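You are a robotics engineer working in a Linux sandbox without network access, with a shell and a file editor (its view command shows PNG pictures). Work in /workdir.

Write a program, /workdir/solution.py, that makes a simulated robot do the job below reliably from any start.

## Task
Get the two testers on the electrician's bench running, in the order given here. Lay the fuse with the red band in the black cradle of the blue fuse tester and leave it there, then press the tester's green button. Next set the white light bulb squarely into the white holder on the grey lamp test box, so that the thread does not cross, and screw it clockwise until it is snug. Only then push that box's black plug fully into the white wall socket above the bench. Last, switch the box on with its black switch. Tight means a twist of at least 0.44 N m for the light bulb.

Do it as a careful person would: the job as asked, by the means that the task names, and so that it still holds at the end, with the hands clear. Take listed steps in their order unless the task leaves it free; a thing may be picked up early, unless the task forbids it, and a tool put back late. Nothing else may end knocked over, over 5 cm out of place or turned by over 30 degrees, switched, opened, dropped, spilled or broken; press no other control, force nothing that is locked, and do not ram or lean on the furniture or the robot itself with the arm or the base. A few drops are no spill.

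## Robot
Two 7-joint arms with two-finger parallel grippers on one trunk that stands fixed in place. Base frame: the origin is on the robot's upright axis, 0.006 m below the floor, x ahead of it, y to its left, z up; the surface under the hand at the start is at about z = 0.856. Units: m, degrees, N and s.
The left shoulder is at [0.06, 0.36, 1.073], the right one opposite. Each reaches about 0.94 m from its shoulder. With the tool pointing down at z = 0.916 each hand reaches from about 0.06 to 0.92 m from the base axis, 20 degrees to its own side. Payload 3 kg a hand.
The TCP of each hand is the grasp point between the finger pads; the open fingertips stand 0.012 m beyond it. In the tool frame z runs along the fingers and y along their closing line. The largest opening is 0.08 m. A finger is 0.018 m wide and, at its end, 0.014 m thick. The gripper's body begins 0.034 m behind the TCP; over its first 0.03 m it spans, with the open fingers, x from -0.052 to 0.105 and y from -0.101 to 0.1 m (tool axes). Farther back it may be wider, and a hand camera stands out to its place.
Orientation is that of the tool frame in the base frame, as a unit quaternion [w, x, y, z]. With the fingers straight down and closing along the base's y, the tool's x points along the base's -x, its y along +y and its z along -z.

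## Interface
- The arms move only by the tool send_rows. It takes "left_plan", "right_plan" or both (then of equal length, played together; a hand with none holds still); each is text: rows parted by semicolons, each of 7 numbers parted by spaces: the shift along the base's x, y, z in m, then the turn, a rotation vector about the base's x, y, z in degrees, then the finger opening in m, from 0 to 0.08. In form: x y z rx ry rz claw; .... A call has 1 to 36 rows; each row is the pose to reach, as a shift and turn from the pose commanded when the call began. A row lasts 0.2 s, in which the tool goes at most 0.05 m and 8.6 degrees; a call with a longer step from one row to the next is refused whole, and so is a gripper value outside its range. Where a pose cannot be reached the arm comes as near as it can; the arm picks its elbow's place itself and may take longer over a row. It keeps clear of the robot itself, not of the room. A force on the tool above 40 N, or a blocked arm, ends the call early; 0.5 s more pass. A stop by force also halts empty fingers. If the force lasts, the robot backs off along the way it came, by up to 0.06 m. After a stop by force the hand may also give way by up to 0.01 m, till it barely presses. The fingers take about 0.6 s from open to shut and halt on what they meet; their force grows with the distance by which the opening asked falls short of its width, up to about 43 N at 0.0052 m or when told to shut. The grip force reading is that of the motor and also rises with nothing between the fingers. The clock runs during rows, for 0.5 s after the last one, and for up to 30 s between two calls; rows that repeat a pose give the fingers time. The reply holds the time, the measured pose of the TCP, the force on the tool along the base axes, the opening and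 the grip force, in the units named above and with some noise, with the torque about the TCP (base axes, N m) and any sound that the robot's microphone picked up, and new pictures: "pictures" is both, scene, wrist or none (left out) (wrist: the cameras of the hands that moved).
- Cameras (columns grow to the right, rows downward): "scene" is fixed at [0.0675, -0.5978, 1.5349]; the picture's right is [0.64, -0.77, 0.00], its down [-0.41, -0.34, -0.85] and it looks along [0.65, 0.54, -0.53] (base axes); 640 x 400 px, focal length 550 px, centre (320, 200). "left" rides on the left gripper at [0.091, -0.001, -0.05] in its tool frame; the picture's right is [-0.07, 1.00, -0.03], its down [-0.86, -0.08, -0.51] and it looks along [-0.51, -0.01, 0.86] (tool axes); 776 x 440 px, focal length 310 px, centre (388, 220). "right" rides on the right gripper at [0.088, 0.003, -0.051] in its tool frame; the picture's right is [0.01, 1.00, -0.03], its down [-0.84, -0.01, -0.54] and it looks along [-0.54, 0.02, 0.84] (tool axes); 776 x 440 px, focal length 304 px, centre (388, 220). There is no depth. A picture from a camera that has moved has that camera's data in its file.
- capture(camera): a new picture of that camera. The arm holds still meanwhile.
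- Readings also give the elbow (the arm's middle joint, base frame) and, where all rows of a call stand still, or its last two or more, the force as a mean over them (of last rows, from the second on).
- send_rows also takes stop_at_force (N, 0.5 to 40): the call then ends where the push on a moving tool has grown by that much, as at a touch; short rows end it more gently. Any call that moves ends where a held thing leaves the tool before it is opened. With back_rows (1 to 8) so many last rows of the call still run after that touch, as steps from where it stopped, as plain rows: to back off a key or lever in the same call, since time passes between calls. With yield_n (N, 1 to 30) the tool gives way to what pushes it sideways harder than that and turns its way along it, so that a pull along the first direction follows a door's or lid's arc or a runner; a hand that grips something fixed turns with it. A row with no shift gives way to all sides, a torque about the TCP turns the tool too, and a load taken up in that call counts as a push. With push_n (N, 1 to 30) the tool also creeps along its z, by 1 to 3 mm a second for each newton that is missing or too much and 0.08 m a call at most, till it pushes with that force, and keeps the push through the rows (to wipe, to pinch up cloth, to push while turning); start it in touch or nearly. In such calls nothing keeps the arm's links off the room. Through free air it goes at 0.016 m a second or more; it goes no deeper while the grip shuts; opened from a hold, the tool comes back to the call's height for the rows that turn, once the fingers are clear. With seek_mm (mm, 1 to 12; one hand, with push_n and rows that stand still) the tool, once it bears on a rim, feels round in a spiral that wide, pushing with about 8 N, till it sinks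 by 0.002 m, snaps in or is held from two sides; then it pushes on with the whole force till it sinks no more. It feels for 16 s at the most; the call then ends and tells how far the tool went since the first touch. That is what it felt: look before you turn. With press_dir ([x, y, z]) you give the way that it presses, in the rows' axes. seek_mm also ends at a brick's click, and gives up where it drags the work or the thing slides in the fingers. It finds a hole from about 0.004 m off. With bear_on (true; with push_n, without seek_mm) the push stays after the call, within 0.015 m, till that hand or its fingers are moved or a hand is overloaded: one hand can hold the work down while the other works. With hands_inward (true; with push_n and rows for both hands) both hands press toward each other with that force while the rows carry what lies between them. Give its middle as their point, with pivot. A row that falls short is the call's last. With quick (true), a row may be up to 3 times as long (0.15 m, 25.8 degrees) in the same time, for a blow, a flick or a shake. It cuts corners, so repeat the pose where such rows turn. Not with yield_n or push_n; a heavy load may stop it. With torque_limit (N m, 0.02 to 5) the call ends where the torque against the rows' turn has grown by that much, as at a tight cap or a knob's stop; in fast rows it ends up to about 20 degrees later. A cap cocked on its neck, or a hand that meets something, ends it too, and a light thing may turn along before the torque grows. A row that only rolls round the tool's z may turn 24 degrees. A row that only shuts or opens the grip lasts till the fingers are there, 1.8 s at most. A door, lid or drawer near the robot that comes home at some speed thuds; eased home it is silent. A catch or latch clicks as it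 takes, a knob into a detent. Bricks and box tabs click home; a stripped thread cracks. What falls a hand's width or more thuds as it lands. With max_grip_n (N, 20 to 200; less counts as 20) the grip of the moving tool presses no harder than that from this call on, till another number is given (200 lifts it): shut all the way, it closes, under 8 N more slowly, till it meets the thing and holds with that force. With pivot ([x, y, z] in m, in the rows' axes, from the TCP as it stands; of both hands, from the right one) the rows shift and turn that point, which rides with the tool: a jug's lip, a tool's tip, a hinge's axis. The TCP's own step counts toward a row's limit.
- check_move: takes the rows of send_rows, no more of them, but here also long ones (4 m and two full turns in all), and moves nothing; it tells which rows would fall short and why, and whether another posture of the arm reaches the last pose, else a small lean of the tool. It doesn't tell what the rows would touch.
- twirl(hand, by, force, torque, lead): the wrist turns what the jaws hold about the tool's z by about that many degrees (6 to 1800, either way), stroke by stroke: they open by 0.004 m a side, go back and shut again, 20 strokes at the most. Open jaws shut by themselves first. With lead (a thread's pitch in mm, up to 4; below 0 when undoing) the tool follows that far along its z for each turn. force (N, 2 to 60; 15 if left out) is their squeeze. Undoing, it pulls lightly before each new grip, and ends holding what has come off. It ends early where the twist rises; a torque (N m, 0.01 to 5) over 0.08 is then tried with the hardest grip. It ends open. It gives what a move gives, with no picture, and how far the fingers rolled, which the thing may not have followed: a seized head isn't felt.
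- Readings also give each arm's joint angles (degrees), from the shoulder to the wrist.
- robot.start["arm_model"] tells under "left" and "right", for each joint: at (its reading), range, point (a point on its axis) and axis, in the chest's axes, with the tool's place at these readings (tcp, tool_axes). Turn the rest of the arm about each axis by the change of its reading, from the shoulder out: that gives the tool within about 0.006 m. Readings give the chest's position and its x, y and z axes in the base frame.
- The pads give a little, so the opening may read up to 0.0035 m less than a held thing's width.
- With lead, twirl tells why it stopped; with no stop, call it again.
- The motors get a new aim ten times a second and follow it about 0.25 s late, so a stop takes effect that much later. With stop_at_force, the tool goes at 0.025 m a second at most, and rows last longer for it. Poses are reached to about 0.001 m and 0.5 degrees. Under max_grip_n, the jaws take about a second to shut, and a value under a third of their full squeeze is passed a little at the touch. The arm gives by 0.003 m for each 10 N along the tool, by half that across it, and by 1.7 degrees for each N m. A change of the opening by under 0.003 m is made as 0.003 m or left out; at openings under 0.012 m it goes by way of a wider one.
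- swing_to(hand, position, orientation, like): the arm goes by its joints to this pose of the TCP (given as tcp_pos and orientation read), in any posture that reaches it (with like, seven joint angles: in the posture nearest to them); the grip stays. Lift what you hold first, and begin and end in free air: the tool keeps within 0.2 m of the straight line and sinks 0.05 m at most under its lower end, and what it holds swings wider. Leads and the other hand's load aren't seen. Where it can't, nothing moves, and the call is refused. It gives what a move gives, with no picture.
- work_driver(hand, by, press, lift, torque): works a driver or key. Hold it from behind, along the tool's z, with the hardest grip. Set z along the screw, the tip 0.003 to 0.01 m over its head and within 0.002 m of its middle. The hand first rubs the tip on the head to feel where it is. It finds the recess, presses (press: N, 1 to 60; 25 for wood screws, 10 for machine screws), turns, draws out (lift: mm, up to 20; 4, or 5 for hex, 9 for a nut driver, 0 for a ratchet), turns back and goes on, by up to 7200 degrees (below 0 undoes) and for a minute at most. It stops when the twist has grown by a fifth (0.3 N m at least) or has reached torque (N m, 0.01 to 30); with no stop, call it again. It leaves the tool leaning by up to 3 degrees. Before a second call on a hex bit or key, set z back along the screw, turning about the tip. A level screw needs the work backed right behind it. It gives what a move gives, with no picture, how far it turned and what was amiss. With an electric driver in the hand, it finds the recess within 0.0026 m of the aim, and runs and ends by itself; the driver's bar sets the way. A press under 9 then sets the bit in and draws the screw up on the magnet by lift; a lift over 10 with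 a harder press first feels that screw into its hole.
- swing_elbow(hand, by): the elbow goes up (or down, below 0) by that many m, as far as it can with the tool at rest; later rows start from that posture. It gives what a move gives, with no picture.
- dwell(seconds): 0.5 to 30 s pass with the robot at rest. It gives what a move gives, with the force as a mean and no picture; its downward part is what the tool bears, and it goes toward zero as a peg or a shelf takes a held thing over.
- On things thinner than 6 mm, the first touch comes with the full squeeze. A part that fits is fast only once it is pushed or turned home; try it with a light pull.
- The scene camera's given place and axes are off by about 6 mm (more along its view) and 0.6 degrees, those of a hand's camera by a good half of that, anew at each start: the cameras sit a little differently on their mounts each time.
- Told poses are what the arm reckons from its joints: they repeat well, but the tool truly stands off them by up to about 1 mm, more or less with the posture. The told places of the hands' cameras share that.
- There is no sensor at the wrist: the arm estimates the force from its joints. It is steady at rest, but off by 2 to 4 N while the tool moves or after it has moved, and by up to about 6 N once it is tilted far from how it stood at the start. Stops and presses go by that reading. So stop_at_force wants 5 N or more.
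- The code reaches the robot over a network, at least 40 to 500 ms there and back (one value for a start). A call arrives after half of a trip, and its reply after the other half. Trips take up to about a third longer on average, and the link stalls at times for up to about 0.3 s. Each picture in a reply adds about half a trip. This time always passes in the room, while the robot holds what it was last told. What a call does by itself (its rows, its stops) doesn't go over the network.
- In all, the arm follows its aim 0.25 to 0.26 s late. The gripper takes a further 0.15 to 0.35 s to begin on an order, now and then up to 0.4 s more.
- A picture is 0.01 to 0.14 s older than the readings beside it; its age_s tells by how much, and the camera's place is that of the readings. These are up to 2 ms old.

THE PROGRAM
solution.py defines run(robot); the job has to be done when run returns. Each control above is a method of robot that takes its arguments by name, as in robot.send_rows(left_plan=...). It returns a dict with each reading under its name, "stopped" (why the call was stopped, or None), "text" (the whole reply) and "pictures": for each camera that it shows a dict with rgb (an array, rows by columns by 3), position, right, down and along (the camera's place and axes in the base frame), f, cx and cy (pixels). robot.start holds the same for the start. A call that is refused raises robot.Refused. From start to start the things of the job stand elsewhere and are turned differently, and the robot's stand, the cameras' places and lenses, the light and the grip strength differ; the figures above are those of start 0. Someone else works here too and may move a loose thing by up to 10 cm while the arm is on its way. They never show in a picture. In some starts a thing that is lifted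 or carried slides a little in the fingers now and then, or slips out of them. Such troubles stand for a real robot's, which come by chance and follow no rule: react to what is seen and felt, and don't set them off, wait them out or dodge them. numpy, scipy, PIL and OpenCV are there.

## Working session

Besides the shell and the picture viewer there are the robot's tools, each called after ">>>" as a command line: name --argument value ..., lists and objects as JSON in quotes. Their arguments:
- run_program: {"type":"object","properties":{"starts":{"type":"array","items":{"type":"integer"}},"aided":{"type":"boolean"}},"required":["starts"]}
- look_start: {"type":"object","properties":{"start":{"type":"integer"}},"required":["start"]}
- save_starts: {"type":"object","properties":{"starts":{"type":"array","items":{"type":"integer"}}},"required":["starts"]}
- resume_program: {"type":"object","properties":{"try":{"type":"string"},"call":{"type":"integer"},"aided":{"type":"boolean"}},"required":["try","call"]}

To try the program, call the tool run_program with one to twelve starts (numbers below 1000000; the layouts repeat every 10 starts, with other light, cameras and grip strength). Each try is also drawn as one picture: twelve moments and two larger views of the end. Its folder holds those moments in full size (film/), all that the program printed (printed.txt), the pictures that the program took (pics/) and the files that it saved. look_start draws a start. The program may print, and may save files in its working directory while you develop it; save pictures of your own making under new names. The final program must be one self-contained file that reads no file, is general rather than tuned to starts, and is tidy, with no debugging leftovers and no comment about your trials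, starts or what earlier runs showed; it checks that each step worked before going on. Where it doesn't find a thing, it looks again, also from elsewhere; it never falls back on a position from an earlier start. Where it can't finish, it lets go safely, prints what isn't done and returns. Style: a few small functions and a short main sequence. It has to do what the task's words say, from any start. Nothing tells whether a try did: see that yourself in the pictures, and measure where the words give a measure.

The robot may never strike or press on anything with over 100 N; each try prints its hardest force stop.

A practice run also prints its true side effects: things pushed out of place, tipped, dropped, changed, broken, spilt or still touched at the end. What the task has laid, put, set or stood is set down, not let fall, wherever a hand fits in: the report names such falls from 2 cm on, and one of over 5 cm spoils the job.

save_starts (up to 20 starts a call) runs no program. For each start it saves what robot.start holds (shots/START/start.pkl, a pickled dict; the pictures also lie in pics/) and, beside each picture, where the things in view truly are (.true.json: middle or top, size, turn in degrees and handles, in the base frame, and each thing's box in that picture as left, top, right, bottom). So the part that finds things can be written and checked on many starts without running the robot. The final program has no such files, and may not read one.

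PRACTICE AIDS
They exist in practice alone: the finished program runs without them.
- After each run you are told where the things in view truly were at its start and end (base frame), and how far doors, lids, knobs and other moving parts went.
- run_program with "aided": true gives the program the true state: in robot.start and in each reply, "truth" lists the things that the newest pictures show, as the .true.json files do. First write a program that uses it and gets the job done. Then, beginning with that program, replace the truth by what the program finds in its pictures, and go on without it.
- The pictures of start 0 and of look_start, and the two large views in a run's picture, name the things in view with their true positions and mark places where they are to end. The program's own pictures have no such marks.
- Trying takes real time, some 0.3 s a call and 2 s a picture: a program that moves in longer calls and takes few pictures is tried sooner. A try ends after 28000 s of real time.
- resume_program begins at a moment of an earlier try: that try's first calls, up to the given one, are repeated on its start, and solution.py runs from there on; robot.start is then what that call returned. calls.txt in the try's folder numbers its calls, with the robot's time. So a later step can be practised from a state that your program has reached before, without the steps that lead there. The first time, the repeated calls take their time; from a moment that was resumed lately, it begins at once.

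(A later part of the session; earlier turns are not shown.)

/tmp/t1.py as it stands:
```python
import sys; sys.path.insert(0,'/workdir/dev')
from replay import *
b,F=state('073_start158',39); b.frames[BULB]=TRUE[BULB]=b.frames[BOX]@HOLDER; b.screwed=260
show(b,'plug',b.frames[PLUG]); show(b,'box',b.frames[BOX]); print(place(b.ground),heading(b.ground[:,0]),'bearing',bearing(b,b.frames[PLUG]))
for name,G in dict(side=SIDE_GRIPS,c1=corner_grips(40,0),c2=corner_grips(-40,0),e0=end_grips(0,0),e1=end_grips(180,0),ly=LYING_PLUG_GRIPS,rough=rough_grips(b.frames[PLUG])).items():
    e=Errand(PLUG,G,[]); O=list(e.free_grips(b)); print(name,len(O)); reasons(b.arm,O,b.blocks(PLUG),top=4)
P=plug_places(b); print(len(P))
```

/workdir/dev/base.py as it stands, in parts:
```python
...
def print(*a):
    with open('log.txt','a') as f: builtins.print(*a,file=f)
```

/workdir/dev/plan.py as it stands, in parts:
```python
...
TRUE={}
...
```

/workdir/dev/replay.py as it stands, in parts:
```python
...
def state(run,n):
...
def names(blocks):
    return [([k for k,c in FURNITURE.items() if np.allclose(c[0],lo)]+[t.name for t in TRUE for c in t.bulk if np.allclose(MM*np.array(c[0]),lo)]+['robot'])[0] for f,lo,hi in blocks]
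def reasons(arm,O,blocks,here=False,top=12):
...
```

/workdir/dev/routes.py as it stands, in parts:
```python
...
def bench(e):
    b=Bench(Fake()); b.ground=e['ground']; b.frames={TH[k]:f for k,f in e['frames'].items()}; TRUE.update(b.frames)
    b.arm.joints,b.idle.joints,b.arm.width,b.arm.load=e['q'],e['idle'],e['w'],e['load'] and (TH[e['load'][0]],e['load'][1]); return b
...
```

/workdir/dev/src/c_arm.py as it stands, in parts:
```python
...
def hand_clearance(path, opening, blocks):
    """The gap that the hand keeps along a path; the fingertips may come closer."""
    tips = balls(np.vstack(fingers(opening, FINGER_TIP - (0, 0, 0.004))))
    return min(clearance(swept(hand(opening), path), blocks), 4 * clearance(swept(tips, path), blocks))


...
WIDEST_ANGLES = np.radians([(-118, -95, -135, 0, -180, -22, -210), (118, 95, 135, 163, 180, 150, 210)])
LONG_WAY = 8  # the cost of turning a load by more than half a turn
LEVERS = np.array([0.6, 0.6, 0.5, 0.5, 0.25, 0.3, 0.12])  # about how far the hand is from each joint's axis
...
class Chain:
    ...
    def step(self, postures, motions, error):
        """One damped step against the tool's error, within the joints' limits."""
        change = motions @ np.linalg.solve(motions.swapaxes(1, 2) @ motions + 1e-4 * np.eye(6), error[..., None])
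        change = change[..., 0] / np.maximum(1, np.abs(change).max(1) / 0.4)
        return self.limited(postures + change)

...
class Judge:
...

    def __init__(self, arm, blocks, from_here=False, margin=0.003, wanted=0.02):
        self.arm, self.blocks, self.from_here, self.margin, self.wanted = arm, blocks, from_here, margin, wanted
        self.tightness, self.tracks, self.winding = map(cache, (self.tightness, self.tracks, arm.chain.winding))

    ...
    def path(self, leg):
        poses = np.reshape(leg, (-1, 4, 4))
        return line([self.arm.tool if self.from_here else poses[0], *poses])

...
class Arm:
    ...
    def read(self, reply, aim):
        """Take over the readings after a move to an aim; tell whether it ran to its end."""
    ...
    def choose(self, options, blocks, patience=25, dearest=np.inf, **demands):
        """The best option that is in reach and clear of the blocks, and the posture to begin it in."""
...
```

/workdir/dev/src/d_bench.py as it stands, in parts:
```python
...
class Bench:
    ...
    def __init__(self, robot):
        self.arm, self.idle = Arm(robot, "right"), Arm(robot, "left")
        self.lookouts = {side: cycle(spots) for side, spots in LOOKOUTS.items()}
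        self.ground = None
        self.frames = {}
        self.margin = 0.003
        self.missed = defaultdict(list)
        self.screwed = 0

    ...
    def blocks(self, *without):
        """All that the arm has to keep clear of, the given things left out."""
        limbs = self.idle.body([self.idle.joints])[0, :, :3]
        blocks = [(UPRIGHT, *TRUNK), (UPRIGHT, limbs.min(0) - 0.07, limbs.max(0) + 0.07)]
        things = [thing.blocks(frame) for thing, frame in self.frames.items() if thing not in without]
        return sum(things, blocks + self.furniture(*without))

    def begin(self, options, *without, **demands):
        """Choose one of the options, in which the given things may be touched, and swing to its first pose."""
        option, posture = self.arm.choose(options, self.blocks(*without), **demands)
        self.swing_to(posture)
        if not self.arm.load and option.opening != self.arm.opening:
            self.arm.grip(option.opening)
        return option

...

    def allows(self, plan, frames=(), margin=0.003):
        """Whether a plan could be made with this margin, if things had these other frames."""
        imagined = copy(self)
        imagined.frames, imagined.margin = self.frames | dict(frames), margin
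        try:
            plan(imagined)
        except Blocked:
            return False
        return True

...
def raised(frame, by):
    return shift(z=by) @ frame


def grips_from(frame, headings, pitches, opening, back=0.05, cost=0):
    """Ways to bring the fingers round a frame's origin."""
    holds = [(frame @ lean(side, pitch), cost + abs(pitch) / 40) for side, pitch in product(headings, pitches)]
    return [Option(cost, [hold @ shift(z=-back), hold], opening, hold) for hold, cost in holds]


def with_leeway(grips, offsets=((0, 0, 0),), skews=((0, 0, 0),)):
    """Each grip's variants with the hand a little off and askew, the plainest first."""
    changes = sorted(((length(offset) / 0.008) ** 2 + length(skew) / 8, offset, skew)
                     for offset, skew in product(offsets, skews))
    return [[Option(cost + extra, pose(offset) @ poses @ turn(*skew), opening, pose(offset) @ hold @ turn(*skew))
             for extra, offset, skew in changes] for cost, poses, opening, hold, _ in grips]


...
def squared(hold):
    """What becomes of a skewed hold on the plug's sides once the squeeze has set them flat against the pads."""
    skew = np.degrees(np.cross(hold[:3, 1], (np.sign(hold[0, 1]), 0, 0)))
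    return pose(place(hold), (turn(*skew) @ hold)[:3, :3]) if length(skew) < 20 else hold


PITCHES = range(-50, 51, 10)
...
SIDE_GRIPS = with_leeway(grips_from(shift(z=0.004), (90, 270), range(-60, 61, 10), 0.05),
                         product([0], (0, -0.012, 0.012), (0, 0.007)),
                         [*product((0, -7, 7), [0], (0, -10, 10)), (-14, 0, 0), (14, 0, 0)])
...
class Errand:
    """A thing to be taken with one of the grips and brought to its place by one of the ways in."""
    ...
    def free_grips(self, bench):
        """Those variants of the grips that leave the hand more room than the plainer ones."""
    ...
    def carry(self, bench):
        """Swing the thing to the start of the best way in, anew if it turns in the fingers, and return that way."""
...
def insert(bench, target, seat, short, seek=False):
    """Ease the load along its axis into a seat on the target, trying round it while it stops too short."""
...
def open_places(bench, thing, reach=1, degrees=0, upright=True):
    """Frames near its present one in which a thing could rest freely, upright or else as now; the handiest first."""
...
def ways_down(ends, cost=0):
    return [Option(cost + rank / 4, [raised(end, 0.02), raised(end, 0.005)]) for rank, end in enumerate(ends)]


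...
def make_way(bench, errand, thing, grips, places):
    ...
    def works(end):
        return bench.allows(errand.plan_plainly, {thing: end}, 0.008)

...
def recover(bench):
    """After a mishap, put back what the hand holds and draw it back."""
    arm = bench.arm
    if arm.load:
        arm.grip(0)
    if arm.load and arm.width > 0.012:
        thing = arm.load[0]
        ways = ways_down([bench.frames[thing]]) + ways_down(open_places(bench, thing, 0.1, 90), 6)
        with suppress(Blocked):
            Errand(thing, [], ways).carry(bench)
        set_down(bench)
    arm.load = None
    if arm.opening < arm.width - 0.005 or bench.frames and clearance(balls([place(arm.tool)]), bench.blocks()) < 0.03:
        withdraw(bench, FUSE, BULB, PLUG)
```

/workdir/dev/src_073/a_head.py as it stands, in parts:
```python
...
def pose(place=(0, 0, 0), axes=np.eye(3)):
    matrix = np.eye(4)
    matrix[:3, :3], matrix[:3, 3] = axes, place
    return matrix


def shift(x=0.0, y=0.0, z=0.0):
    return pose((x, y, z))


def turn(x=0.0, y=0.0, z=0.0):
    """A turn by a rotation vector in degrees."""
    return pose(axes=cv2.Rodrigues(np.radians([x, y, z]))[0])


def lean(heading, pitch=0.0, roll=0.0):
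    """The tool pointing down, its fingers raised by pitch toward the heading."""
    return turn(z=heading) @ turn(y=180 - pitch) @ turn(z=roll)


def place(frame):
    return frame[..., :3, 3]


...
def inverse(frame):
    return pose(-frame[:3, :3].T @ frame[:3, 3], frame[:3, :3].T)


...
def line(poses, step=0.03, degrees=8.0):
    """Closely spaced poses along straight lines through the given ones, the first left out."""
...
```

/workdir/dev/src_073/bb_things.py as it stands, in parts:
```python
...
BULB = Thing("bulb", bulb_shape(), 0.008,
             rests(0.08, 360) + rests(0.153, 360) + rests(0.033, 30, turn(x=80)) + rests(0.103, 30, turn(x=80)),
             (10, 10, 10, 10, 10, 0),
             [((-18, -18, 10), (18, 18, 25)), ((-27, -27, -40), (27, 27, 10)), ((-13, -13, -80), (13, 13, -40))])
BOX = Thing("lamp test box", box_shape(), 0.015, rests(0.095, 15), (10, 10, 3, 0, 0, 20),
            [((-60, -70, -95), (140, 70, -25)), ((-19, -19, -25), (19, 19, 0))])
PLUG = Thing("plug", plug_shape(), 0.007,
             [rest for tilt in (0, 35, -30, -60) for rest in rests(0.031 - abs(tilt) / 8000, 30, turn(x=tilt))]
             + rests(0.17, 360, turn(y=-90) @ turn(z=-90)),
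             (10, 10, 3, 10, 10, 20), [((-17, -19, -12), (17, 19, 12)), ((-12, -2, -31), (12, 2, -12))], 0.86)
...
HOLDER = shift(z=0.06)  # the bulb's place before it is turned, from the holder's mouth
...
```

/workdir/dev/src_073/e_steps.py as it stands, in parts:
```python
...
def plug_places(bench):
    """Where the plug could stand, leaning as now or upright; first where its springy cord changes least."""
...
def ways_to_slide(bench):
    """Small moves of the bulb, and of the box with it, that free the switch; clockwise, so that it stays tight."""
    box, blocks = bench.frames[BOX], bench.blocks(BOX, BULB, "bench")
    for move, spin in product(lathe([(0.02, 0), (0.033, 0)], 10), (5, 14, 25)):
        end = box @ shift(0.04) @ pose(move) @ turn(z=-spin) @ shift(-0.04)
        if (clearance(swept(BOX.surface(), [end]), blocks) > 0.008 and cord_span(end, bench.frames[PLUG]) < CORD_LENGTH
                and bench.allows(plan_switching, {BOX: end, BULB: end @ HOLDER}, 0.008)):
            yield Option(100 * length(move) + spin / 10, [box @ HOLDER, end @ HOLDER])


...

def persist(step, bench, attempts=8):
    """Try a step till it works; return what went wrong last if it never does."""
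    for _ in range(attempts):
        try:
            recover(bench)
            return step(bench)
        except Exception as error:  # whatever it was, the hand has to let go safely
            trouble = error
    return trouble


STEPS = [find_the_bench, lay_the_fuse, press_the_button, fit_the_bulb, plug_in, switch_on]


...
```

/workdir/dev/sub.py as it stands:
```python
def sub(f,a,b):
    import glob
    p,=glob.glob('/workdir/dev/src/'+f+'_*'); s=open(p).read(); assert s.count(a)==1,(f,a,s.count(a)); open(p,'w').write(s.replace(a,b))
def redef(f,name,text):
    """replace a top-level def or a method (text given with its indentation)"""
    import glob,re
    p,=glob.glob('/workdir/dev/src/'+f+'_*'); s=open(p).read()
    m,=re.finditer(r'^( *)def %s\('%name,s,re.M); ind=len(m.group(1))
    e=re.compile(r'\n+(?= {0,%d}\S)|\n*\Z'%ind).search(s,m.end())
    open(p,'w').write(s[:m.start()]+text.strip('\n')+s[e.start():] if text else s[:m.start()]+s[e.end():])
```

```bash
cd /workdir; cat >> /tmp/t1.py <<'E'
plug=b.frames[PLUG]
G=with_leeway(grips_from(inverse(plug) @ pose(place(plug)), range(0, 360, 15), PITCHES, 0.07, cost=20),skews=product((0,-15,15,-30,30),[0],[0]))
t=time.time(); O=list(Errand(PLUG,G,[]).free_grips(b)); print(len(O),time.time()-t); reasons(b.arm,O,b.blocks(PLUG),top=12)
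E
python3 /tmp/t1.py 2>&1 | tail -13 | cut -c1-220; cat dev/t_tumbled.py
```

```text
box [-0.171  0.043  0.096] yaw 9 tilt 0 top->0
[ 0.9118 -0.4695  0.8508] -2.024720843147437 bearing -117.18160136886382
side 2
  -54/39/-0.0>-54/39/-0.0 {'OK 16/16 limb drawer cabinet 44 gap 3': 1}
  -54/39/+0.0>-54/39/+0.0 {'OK 40/40 limb bench 74 gap 3': 1}
c1 0
c2 0
e0 0
e1 0
ly 0
rough 0
347
0 0.05613207817077637
"""offline plug errand from recorded tumbled plugs: python3 dev/t_tumbled.py N.."""
import sys; sys.path.insert(0,'/workdir/dev')
from replay import *
C=[('066_start127',57),('067_start128',21),('066_start116',41),('035_start3',49),('035_start6',30),('040_start7',15),('047_start17',44),('047_start27',31),('059_start27',29),('066_start116',53),('056_start17',10),('044_start7',37),('070_start138',35),('071_start138',4)]
if not os.path.exists('/workdir/dev/tumbled.pkl'):
    out=[]
    for run,n in C:
        d='/workdir/runs/'+run; F=pickle.load(open(d+'/fits.pkl','rb')); L=pickle.load(open(d+'/log.pkl','rb')); kind,name,fr,V=F[n]; T=L[V[-1][0]]['truth']
        P=REAL_FIT(PLUG,[View(L[k],c) for k,c in V],[fr@pose(axes=a) for a in ALL_WAYS_UP]).frame
        t=L[-1]['truth']['lamp test box socket']; G=pose(t['centre'])@turn(z=t['yaw']+90)@shift(-.011,0,-.17); t=T['lamp test box']; B=pose(t['centre'])@turn(z=t['yaw'])@shift(-.04,0,.0475)
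        out.append((G,dict(LAY[0],PLUG=inverse(G)@P,BOX=inverse(G)@B)))
    pickle.dump(out,open('/workdir/dev/tumbled.pkl','wb'))
K=pickle.load(open('/workdir/dev/tumbled.pkl','rb')); plan.case=lambda n:K[int(n)]; os.environ['V']='1'
if __name__=='__main__':
  for n in sys.argv[1:]:
    P=K[int(n)][1]['PLUG']; print(C[int(n)],'up in plug axes',P[2,:3].round(2),'top->%.0f'%heading(P[:,2]),end=' '); test(n,'plug')
```

```bash
cd /workdir; cat > /tmp/t1.py <<'E'
import sys; sys.path.insert(0,'/workdir/dev')
from replay import *
b,F=state('073_start158',39); b.frames[BULB]=TRUE[BULB]=b.frames[BOX]@HOLDER; b.screwed=260
plug=b.frames[PLUG]; bl=b.blocks(PLUG); R=[]; N=names(bl)
for h,p,r in product(range(-180,180,10),range(20,81,10),range(0,360,15)):
    T=pose(place(plug))@lean(h,p,r); g=hand_clearance([T@shift(z=-.05),T],.066,bl)
    if g>0: R.append((g,h,p,r,(inverse(plug)@T)[:3,1].round(1)))
for x in sorted(R,key=lambda e:-e[0])[:25]: print('%.0f'%(1000*x[0]),x[1:])
print(len(R))
# why is the side grip of no use?
O=list(Errand(PLUG,SIDE_GRIPS,[]).free_grips(b)); P=plug_places(b)
for o in O:
    g=np.array([hand_clearance([raised(p,.005)@o.hold],.05,bl) for p in P]); g2=np.array([hand_clearance([raised(p,.005)@squared(o.hold)],.05,bl) for p in P]); print(o.cost,o.hold[:3,1].round(2),(g>.003).sum(),(np.minimum(g,g2)>.003).sum(),g2.max())
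E
python3 /tmp/t1.py 2>&1 | tail -30 | cut -c1-220
```

```text
0
5.265625 [-0.97 -0.08 -0.23] 190 65 0.02995938
5.265625 [0.97 0.08 0.23] 180 47 0.02995938
```

```bash
cd /workdir; cat > /tmp/t1.py <<'E'
import sys; sys.path.insert(0,'/workdir/dev')
from replay import *
for n in (37,39,41,43,45,47,49):
    b,F=state('073_start158',n); b.frames[BULB]=TRUE[BULB]=b.frames[BOX]@HOLDER; b.screwed=260
    bl=b.blocks(PLUG); plug=b.frames[PLUG]; N=names(bl)
    R=sorted(((hand_clearance(plug@g.poses,g.opening,bl),i,j) for i,V in enumerate(SIDE_GRIPS) for j,g in enumerate(V)),reverse=True)[:3]
    g=SIDE_GRIPS[R[0][1]][R[0][2]]
    print(n,[(round(1000*float(a),1),i,j) for a,i,j in R],len(list(Errand(PLUG,SIDE_GRIPS,[]).free_grips(b))),[(N[k],round(1000*float(c),1)) for k,x in enumerate(bl) for c in [hand_clearance(line([plug@g.poses[0],*plug@g.poses]),g.opening,[x])] if c<.01])
E
python3 /tmp/t1.py 2>&1 | tail -30 | cut -c1-220
```

```text
37 [(-3.6, 21, 64), (-3.6, 4, 65), (-3.8, 3, 65)] 0 [('bench', -3.6), ('lamp test box', 6.8)]
39 [(3.0, 21, 64), (3.0, 4, 65), (2.2, 3, 65)] 2 [('bench', 3.0), ('lamp test box', 6.9)]
41 [(-2.1, 21, 64), (-2.1, 4, 65), (-2.4, 3, 65)] 0 [('bench', -2.1), ('lamp test box', 6.9)]
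43 [(1.4, 21, 64), (1.4, 4, 65), (0.8, 3, 65)] 0 [('bench', 1.4), ('lamp test box', 6.2)]
45 [(0.5, 21, 64), (0.5, 4, 65), (-0.0, 3, 65)] 0 [('bench', 0.5), ('lamp test box', 7.0)]
47 [(-1.8, 21, 64), (-1.8, 4, 65), (-2.2, 3, 65)] 0 [('bench', -1.8), ('lamp test box', 7.5)]
49 [(-2.6, 21, 64), (-2.6, 4, 65), (-2.9, 3, 65)] 0 [('bench', -2.6), ('lamp test box', 6.8)]
```

```bash
cd /workdir; python3 - <<'E'
import sys; sys.path.insert(0,'dev')
from sub import *
sub('d','''        option, posture = self.arm.choose(options, self.blocks(*without), **demands)
''','''        option, posture = self.arm.choose(options, self.blocks(*without), **{"margin": self.margin} | demands)
''')
sub('d','''    def allows(self, plan, frames=(), margin=0.003):
        """Whether a plan could be made with this margin, if things had these other frames."""
        imagined = copy(self)
        imagined.frames, imagined.margin = self.frames | dict(frames), margin
''','''    def allows(self, plan, frames=(), spare=0):
        """Whether a plan could be made with this much room to spare, if things had these other frames."""
        imagined = copy(self)
        imagined.frames, imagined.margin = self.frames | dict(frames), self.margin + spare
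''')
sub('d','self.margin = 0.003','self.margin = MARGIN')
sub('d','{thing: end}, 0.008)','{thing: end}, 0.005)')
sub('e','BULB: end @ HOLDER}, 0.008)','BULB: end @ HOLDER}, 0.005)')
sub('c','from_here=False, margin=0.003,','from_here=False, margin=MARGIN,')
sub('c','LONG_WAY = 8 ','MARGIN = 0.003  # the least gap between the hand and other things\nLONG_WAY = 8 ')
redef('e','persist','''def persist(step, bench, attempts=8):
    """Try a step till it works, with a tighter fit where it finds no way; return what went wrong if it never does."""
    bench.margin = MARGIN
    for _ in range(attempts):
        try:
            recover(bench)
            return step(bench)
        except Blocked as error:
            trouble, bench.margin = error, max(-2 * MARGIN, bench.margin - MARGIN)
        except Exception as error:  # whatever it was, the hand has to let go safely
            trouble = error
    return trouble
''')
sub('d','''        ways = ways_down([bench.frames[thing]]) + ways_down(open_places(bench, thing, 0.1, 90), 6)
        with suppress(Blocked):
            Errand(thing, [], ways).carry(bench)
''','''        ways_back = ways_down(bench.frames[thing] @ [turn(z=more) for more in (0, 10, -10)])
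        with suppress(Blocked):
            Errand(thing, [], ways_back + ways_down(open_places(bench, thing, 0.1, 90), 6)).carry(bench)
''')
s=open('dev/t_tumbled.py').read().replace("('071_start138',4)]","('071_start138',4),('073_start158',41)]"); open('dev/t_tumbled.py','w').write(s)
E
grep -n 'margin' dev/src/d_bench.py dev/src/e_steps.py | cut -c1-170; cat dev/mk; rm dev/tumbled.pkl; python3 dev/t_tumbled.py 2>&1 | tail -3; printf '14\n7\n9\n' | A=4 xargs -P2 -n1 python3 dev/t_tumbled.py 2>&1 | tail | cut -c1-900
```

```text
dev/src/d_bench.py:27:        self.margin = MARGIN
dev/src/d_bench.py:52:        option, posture = self.arm.choose(options, self.blocks(*without), **{"margin": self.margin} | demands)
dev/src/d_bench.py:90:        imagined.frames, imagined.margin = self.frames | dict(frames), self.margin + spare
dev/src/d_bench.py:265:                if gap > max(widest + 0.001, bench.margin):
dev/src/d_bench.py:280:        bench.arm.choose(self.options(bench), blocks, patience=0, dearest=dearest, margin=bench.margin)
dev/src/d_bench.py:306:        for margin in (-0.002, -0.012, -0.012):
dev/src/d_bench.py:310:                unwind(bench, arm.choose(options, bench.blocks(PLUG), margin=margin)[1])
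dev/src/d_bench.py:311:            way = bench.begin(options, self.thing, margin=margin)
dev/src/d_bench.py:365:        way, _ = arm.choose(options, bench.blocks(*without), from_here=True, margin=-0.003, wanted=0.01)
dev/src/d_bench.py:411:        arm.move(*arm.choose(options, blocks, from_here=True, margin=-0.002)[0].poses, step=0.01, degrees=5)
dev/src/e_steps.py:187:    bench.arm.choose(ways_to_switch(bench.frames[BOX]), bench.blocks(), margin=bench.margin, patience=0)
dev/src/e_steps.py:231:    bench.margin = MARGIN
dev/src/e_steps.py:237:            trouble, bench.margin = error, max(-2 * MARGIN, bench.margin - MARGIN)
#!/bin/bash
# usage: dev/mk [extra files]  -> solution.py (with debug hooks);  dev/mk final -> clean
cd /workdir; if [ "$1" = final ]; then cat dev/src/a_* dev/src/b_* dev/src/bb_* dev/src/[c-e]_* > solution.py; else cat dev/src/a_* dev/src/b_* dev/src/bb_* dev/src/[c-e]_* "$@" dev/dbg.py dev/dbg2.py > solution.py; fi; python3 -B -c "import solution"
('073_start158', 41) up in plug axes [-0.81  0.23  0.54] top->105 ok  14 plug box(-0.17,0.04,10) plug(-0.03,0.16,133) bulb(-0.26,0.40,-7) FAILED: the right hand finds no clear way ['plug_in', 'fetch_the_plug', 'make_way', 'fetch', 'begin'] FAILED: the right hand finds no clear way ['plug_in', 'fetch_the_plug', 'make_way', 'fetch', 'begin'] FAILED: the right hand finds no clear way ['plug_in', 'fetch_the_plug', 'make_way', 'fetch', 'begin'] [c-5.4 -31/30/-0.2>-30/60/-0.5 gap-6/-2 o74 0s] shed -121 -31/30/-0.2 <L2661 r0.48 s8 d6 12s> calls 36 35s
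('066_start116', 53) up in plug axes [-0.03  0.39 -0.92] top->-133 BAD 9 plug box(-0.17,0.11,-8) plug(-0.17,-0.03,-39) bulb(-0.26,0.40,-7) [c60.5 60/0/+0.0>79/2/+0.0 gap17/43 o70 1s] <L17 r1.00 s3 d1 0s> put plug [-0.11 -0.14] -9 [c60.0 -75/0/+0.0>-75/0/+0.0 gap23/46 o70 2s] <L3 r1.00 s2 d0 0s> put plug [-0.14 -0.14] -9 [c60.2 -60/0/+0.0>-120/0/+0.0 gap41/18 o70 3s] <L13 r1.00 s3 d2 0s> put plug [-0.14 -0.08] -69 FAILED: the right hand finds no clear way ['plug_in', 'fetch_the_plug', 'fetch', 'begin'] [c61.0 -60/0/+0.0>-30/0/+0.0 gap16/46 o70 3s] <L24 r1.00 s3 d1 0s> put plug [-0.14 -0.14] -39 [c60.2 -105/0/+0.0>-90/0/+0.0 gap41/46 o70 3s] <L3 r1.00 s2 d0 0s> put plug [-0.11 -0.14] -24 [c60.0 -30/0/+0.0>-15/0/+0.0 gap41/21 o70 2s] <L22 r1.00 s3 d1 0s> put plug [-0.06 -0.11] -9 FAILED: the right hand finds no clear way ['plug_in', 'fetch_the_plug', 'fetch', 'begin'] [c60.8 30/20/-0.3>45/2
('047_start27', 31) up in plug axes [-0.87  0.04 -0.5 ] top->-49 BAD 7 plug box(-0.07,0.28,-123) plug(-0.10,0.05,125) bulb(-0.26,0.40,-7) [c49.0 134/2/-0.0>149/2/-0.0 gap23/34 o52 1s] <L22 r1.00 s3 d2 0s> put plug [-0.14  0.01] 140 [c48.0 -31/2/+0.0>-1/2/+0.0 gap32/37 o52 1s] <L3 r1.00 s2 d1 0s> put plug [-0.14  0.01] 170 [c49.8 -1/2/+0.0>-1/2/+0.0 gap35/50 o52 2s] <L3 r1.00 s2 d0 0s> put plug [-0.17  0.01] 170 FAILED: the right hand finds no clear way ['plug_in', 'fetch_the_plug', 'fetch', 'begin'] [c48.0 -1/2/+0.0>-16/2/+0.0 gap48/62 o52 2s] <L22 r1.00 s3 d1 0s> put plug [-0.14 -0.05] 155 [c48.0 -16/2/+0.0>-31/2/+0.0 gap57/48 o52 2s] <L12 r1.00 s2 d1 0s> put plug [-0.19 -0.05] 140 [c49.0 -31/2/+0.0>-31/2/+0.0 gap47/18 o52 2s] <L34 r1.00 s3 d0 0s> put plug [-0.19  0.06] 140 FAILED: the right hand finds no clear way ['plug_in', 'fetch_the_plug', 'fetch', 'begin'] [c48.2 -31/2/+0.0>-46/2/
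```

```bash
cd /workdir; grep -n -A12 'persist\|FAILED' dev/dbg*.py | head -50; dev/mk && echo built
```

```text
dev/dbg2.py:71:_wrap(Failed,'__init__',before=lambda s,*a:_quiet[0] or log('#! FAILED',*a))
dev/dbg2.py-72-_run2=run
dev/dbg2.py-73-def run(robot):
dev/dbg2.py-74-    try: _run2(robot)
dev/dbg2.py-75-    finally: pickle.dump(FITS,open('fits.pkl','wb'))
dev/dbg2.py-76-def _loud(f):
dev/dbg2.py-77-    def g(*a,**k):
dev/dbg2.py-78-        try: return f(*a,**k)
dev/dbg2.py-79-        except Failed: raise
dev/dbg2.py-80-        except Exception as e:
dev/dbg2.py:81:            import traceback; log('#! FAILED UNEXPECTED',traceback.format_exc()[-1500:] if len(str(e))<300 else traceback.format_tb(e.__traceback__)); raise
dev/dbg2.py-82-    g.__name__=f.__name__; return g
dev/dbg2.py-83-STEPS=[_loud(s) for s in STEPS]; recover=_loud(recover)
built
```

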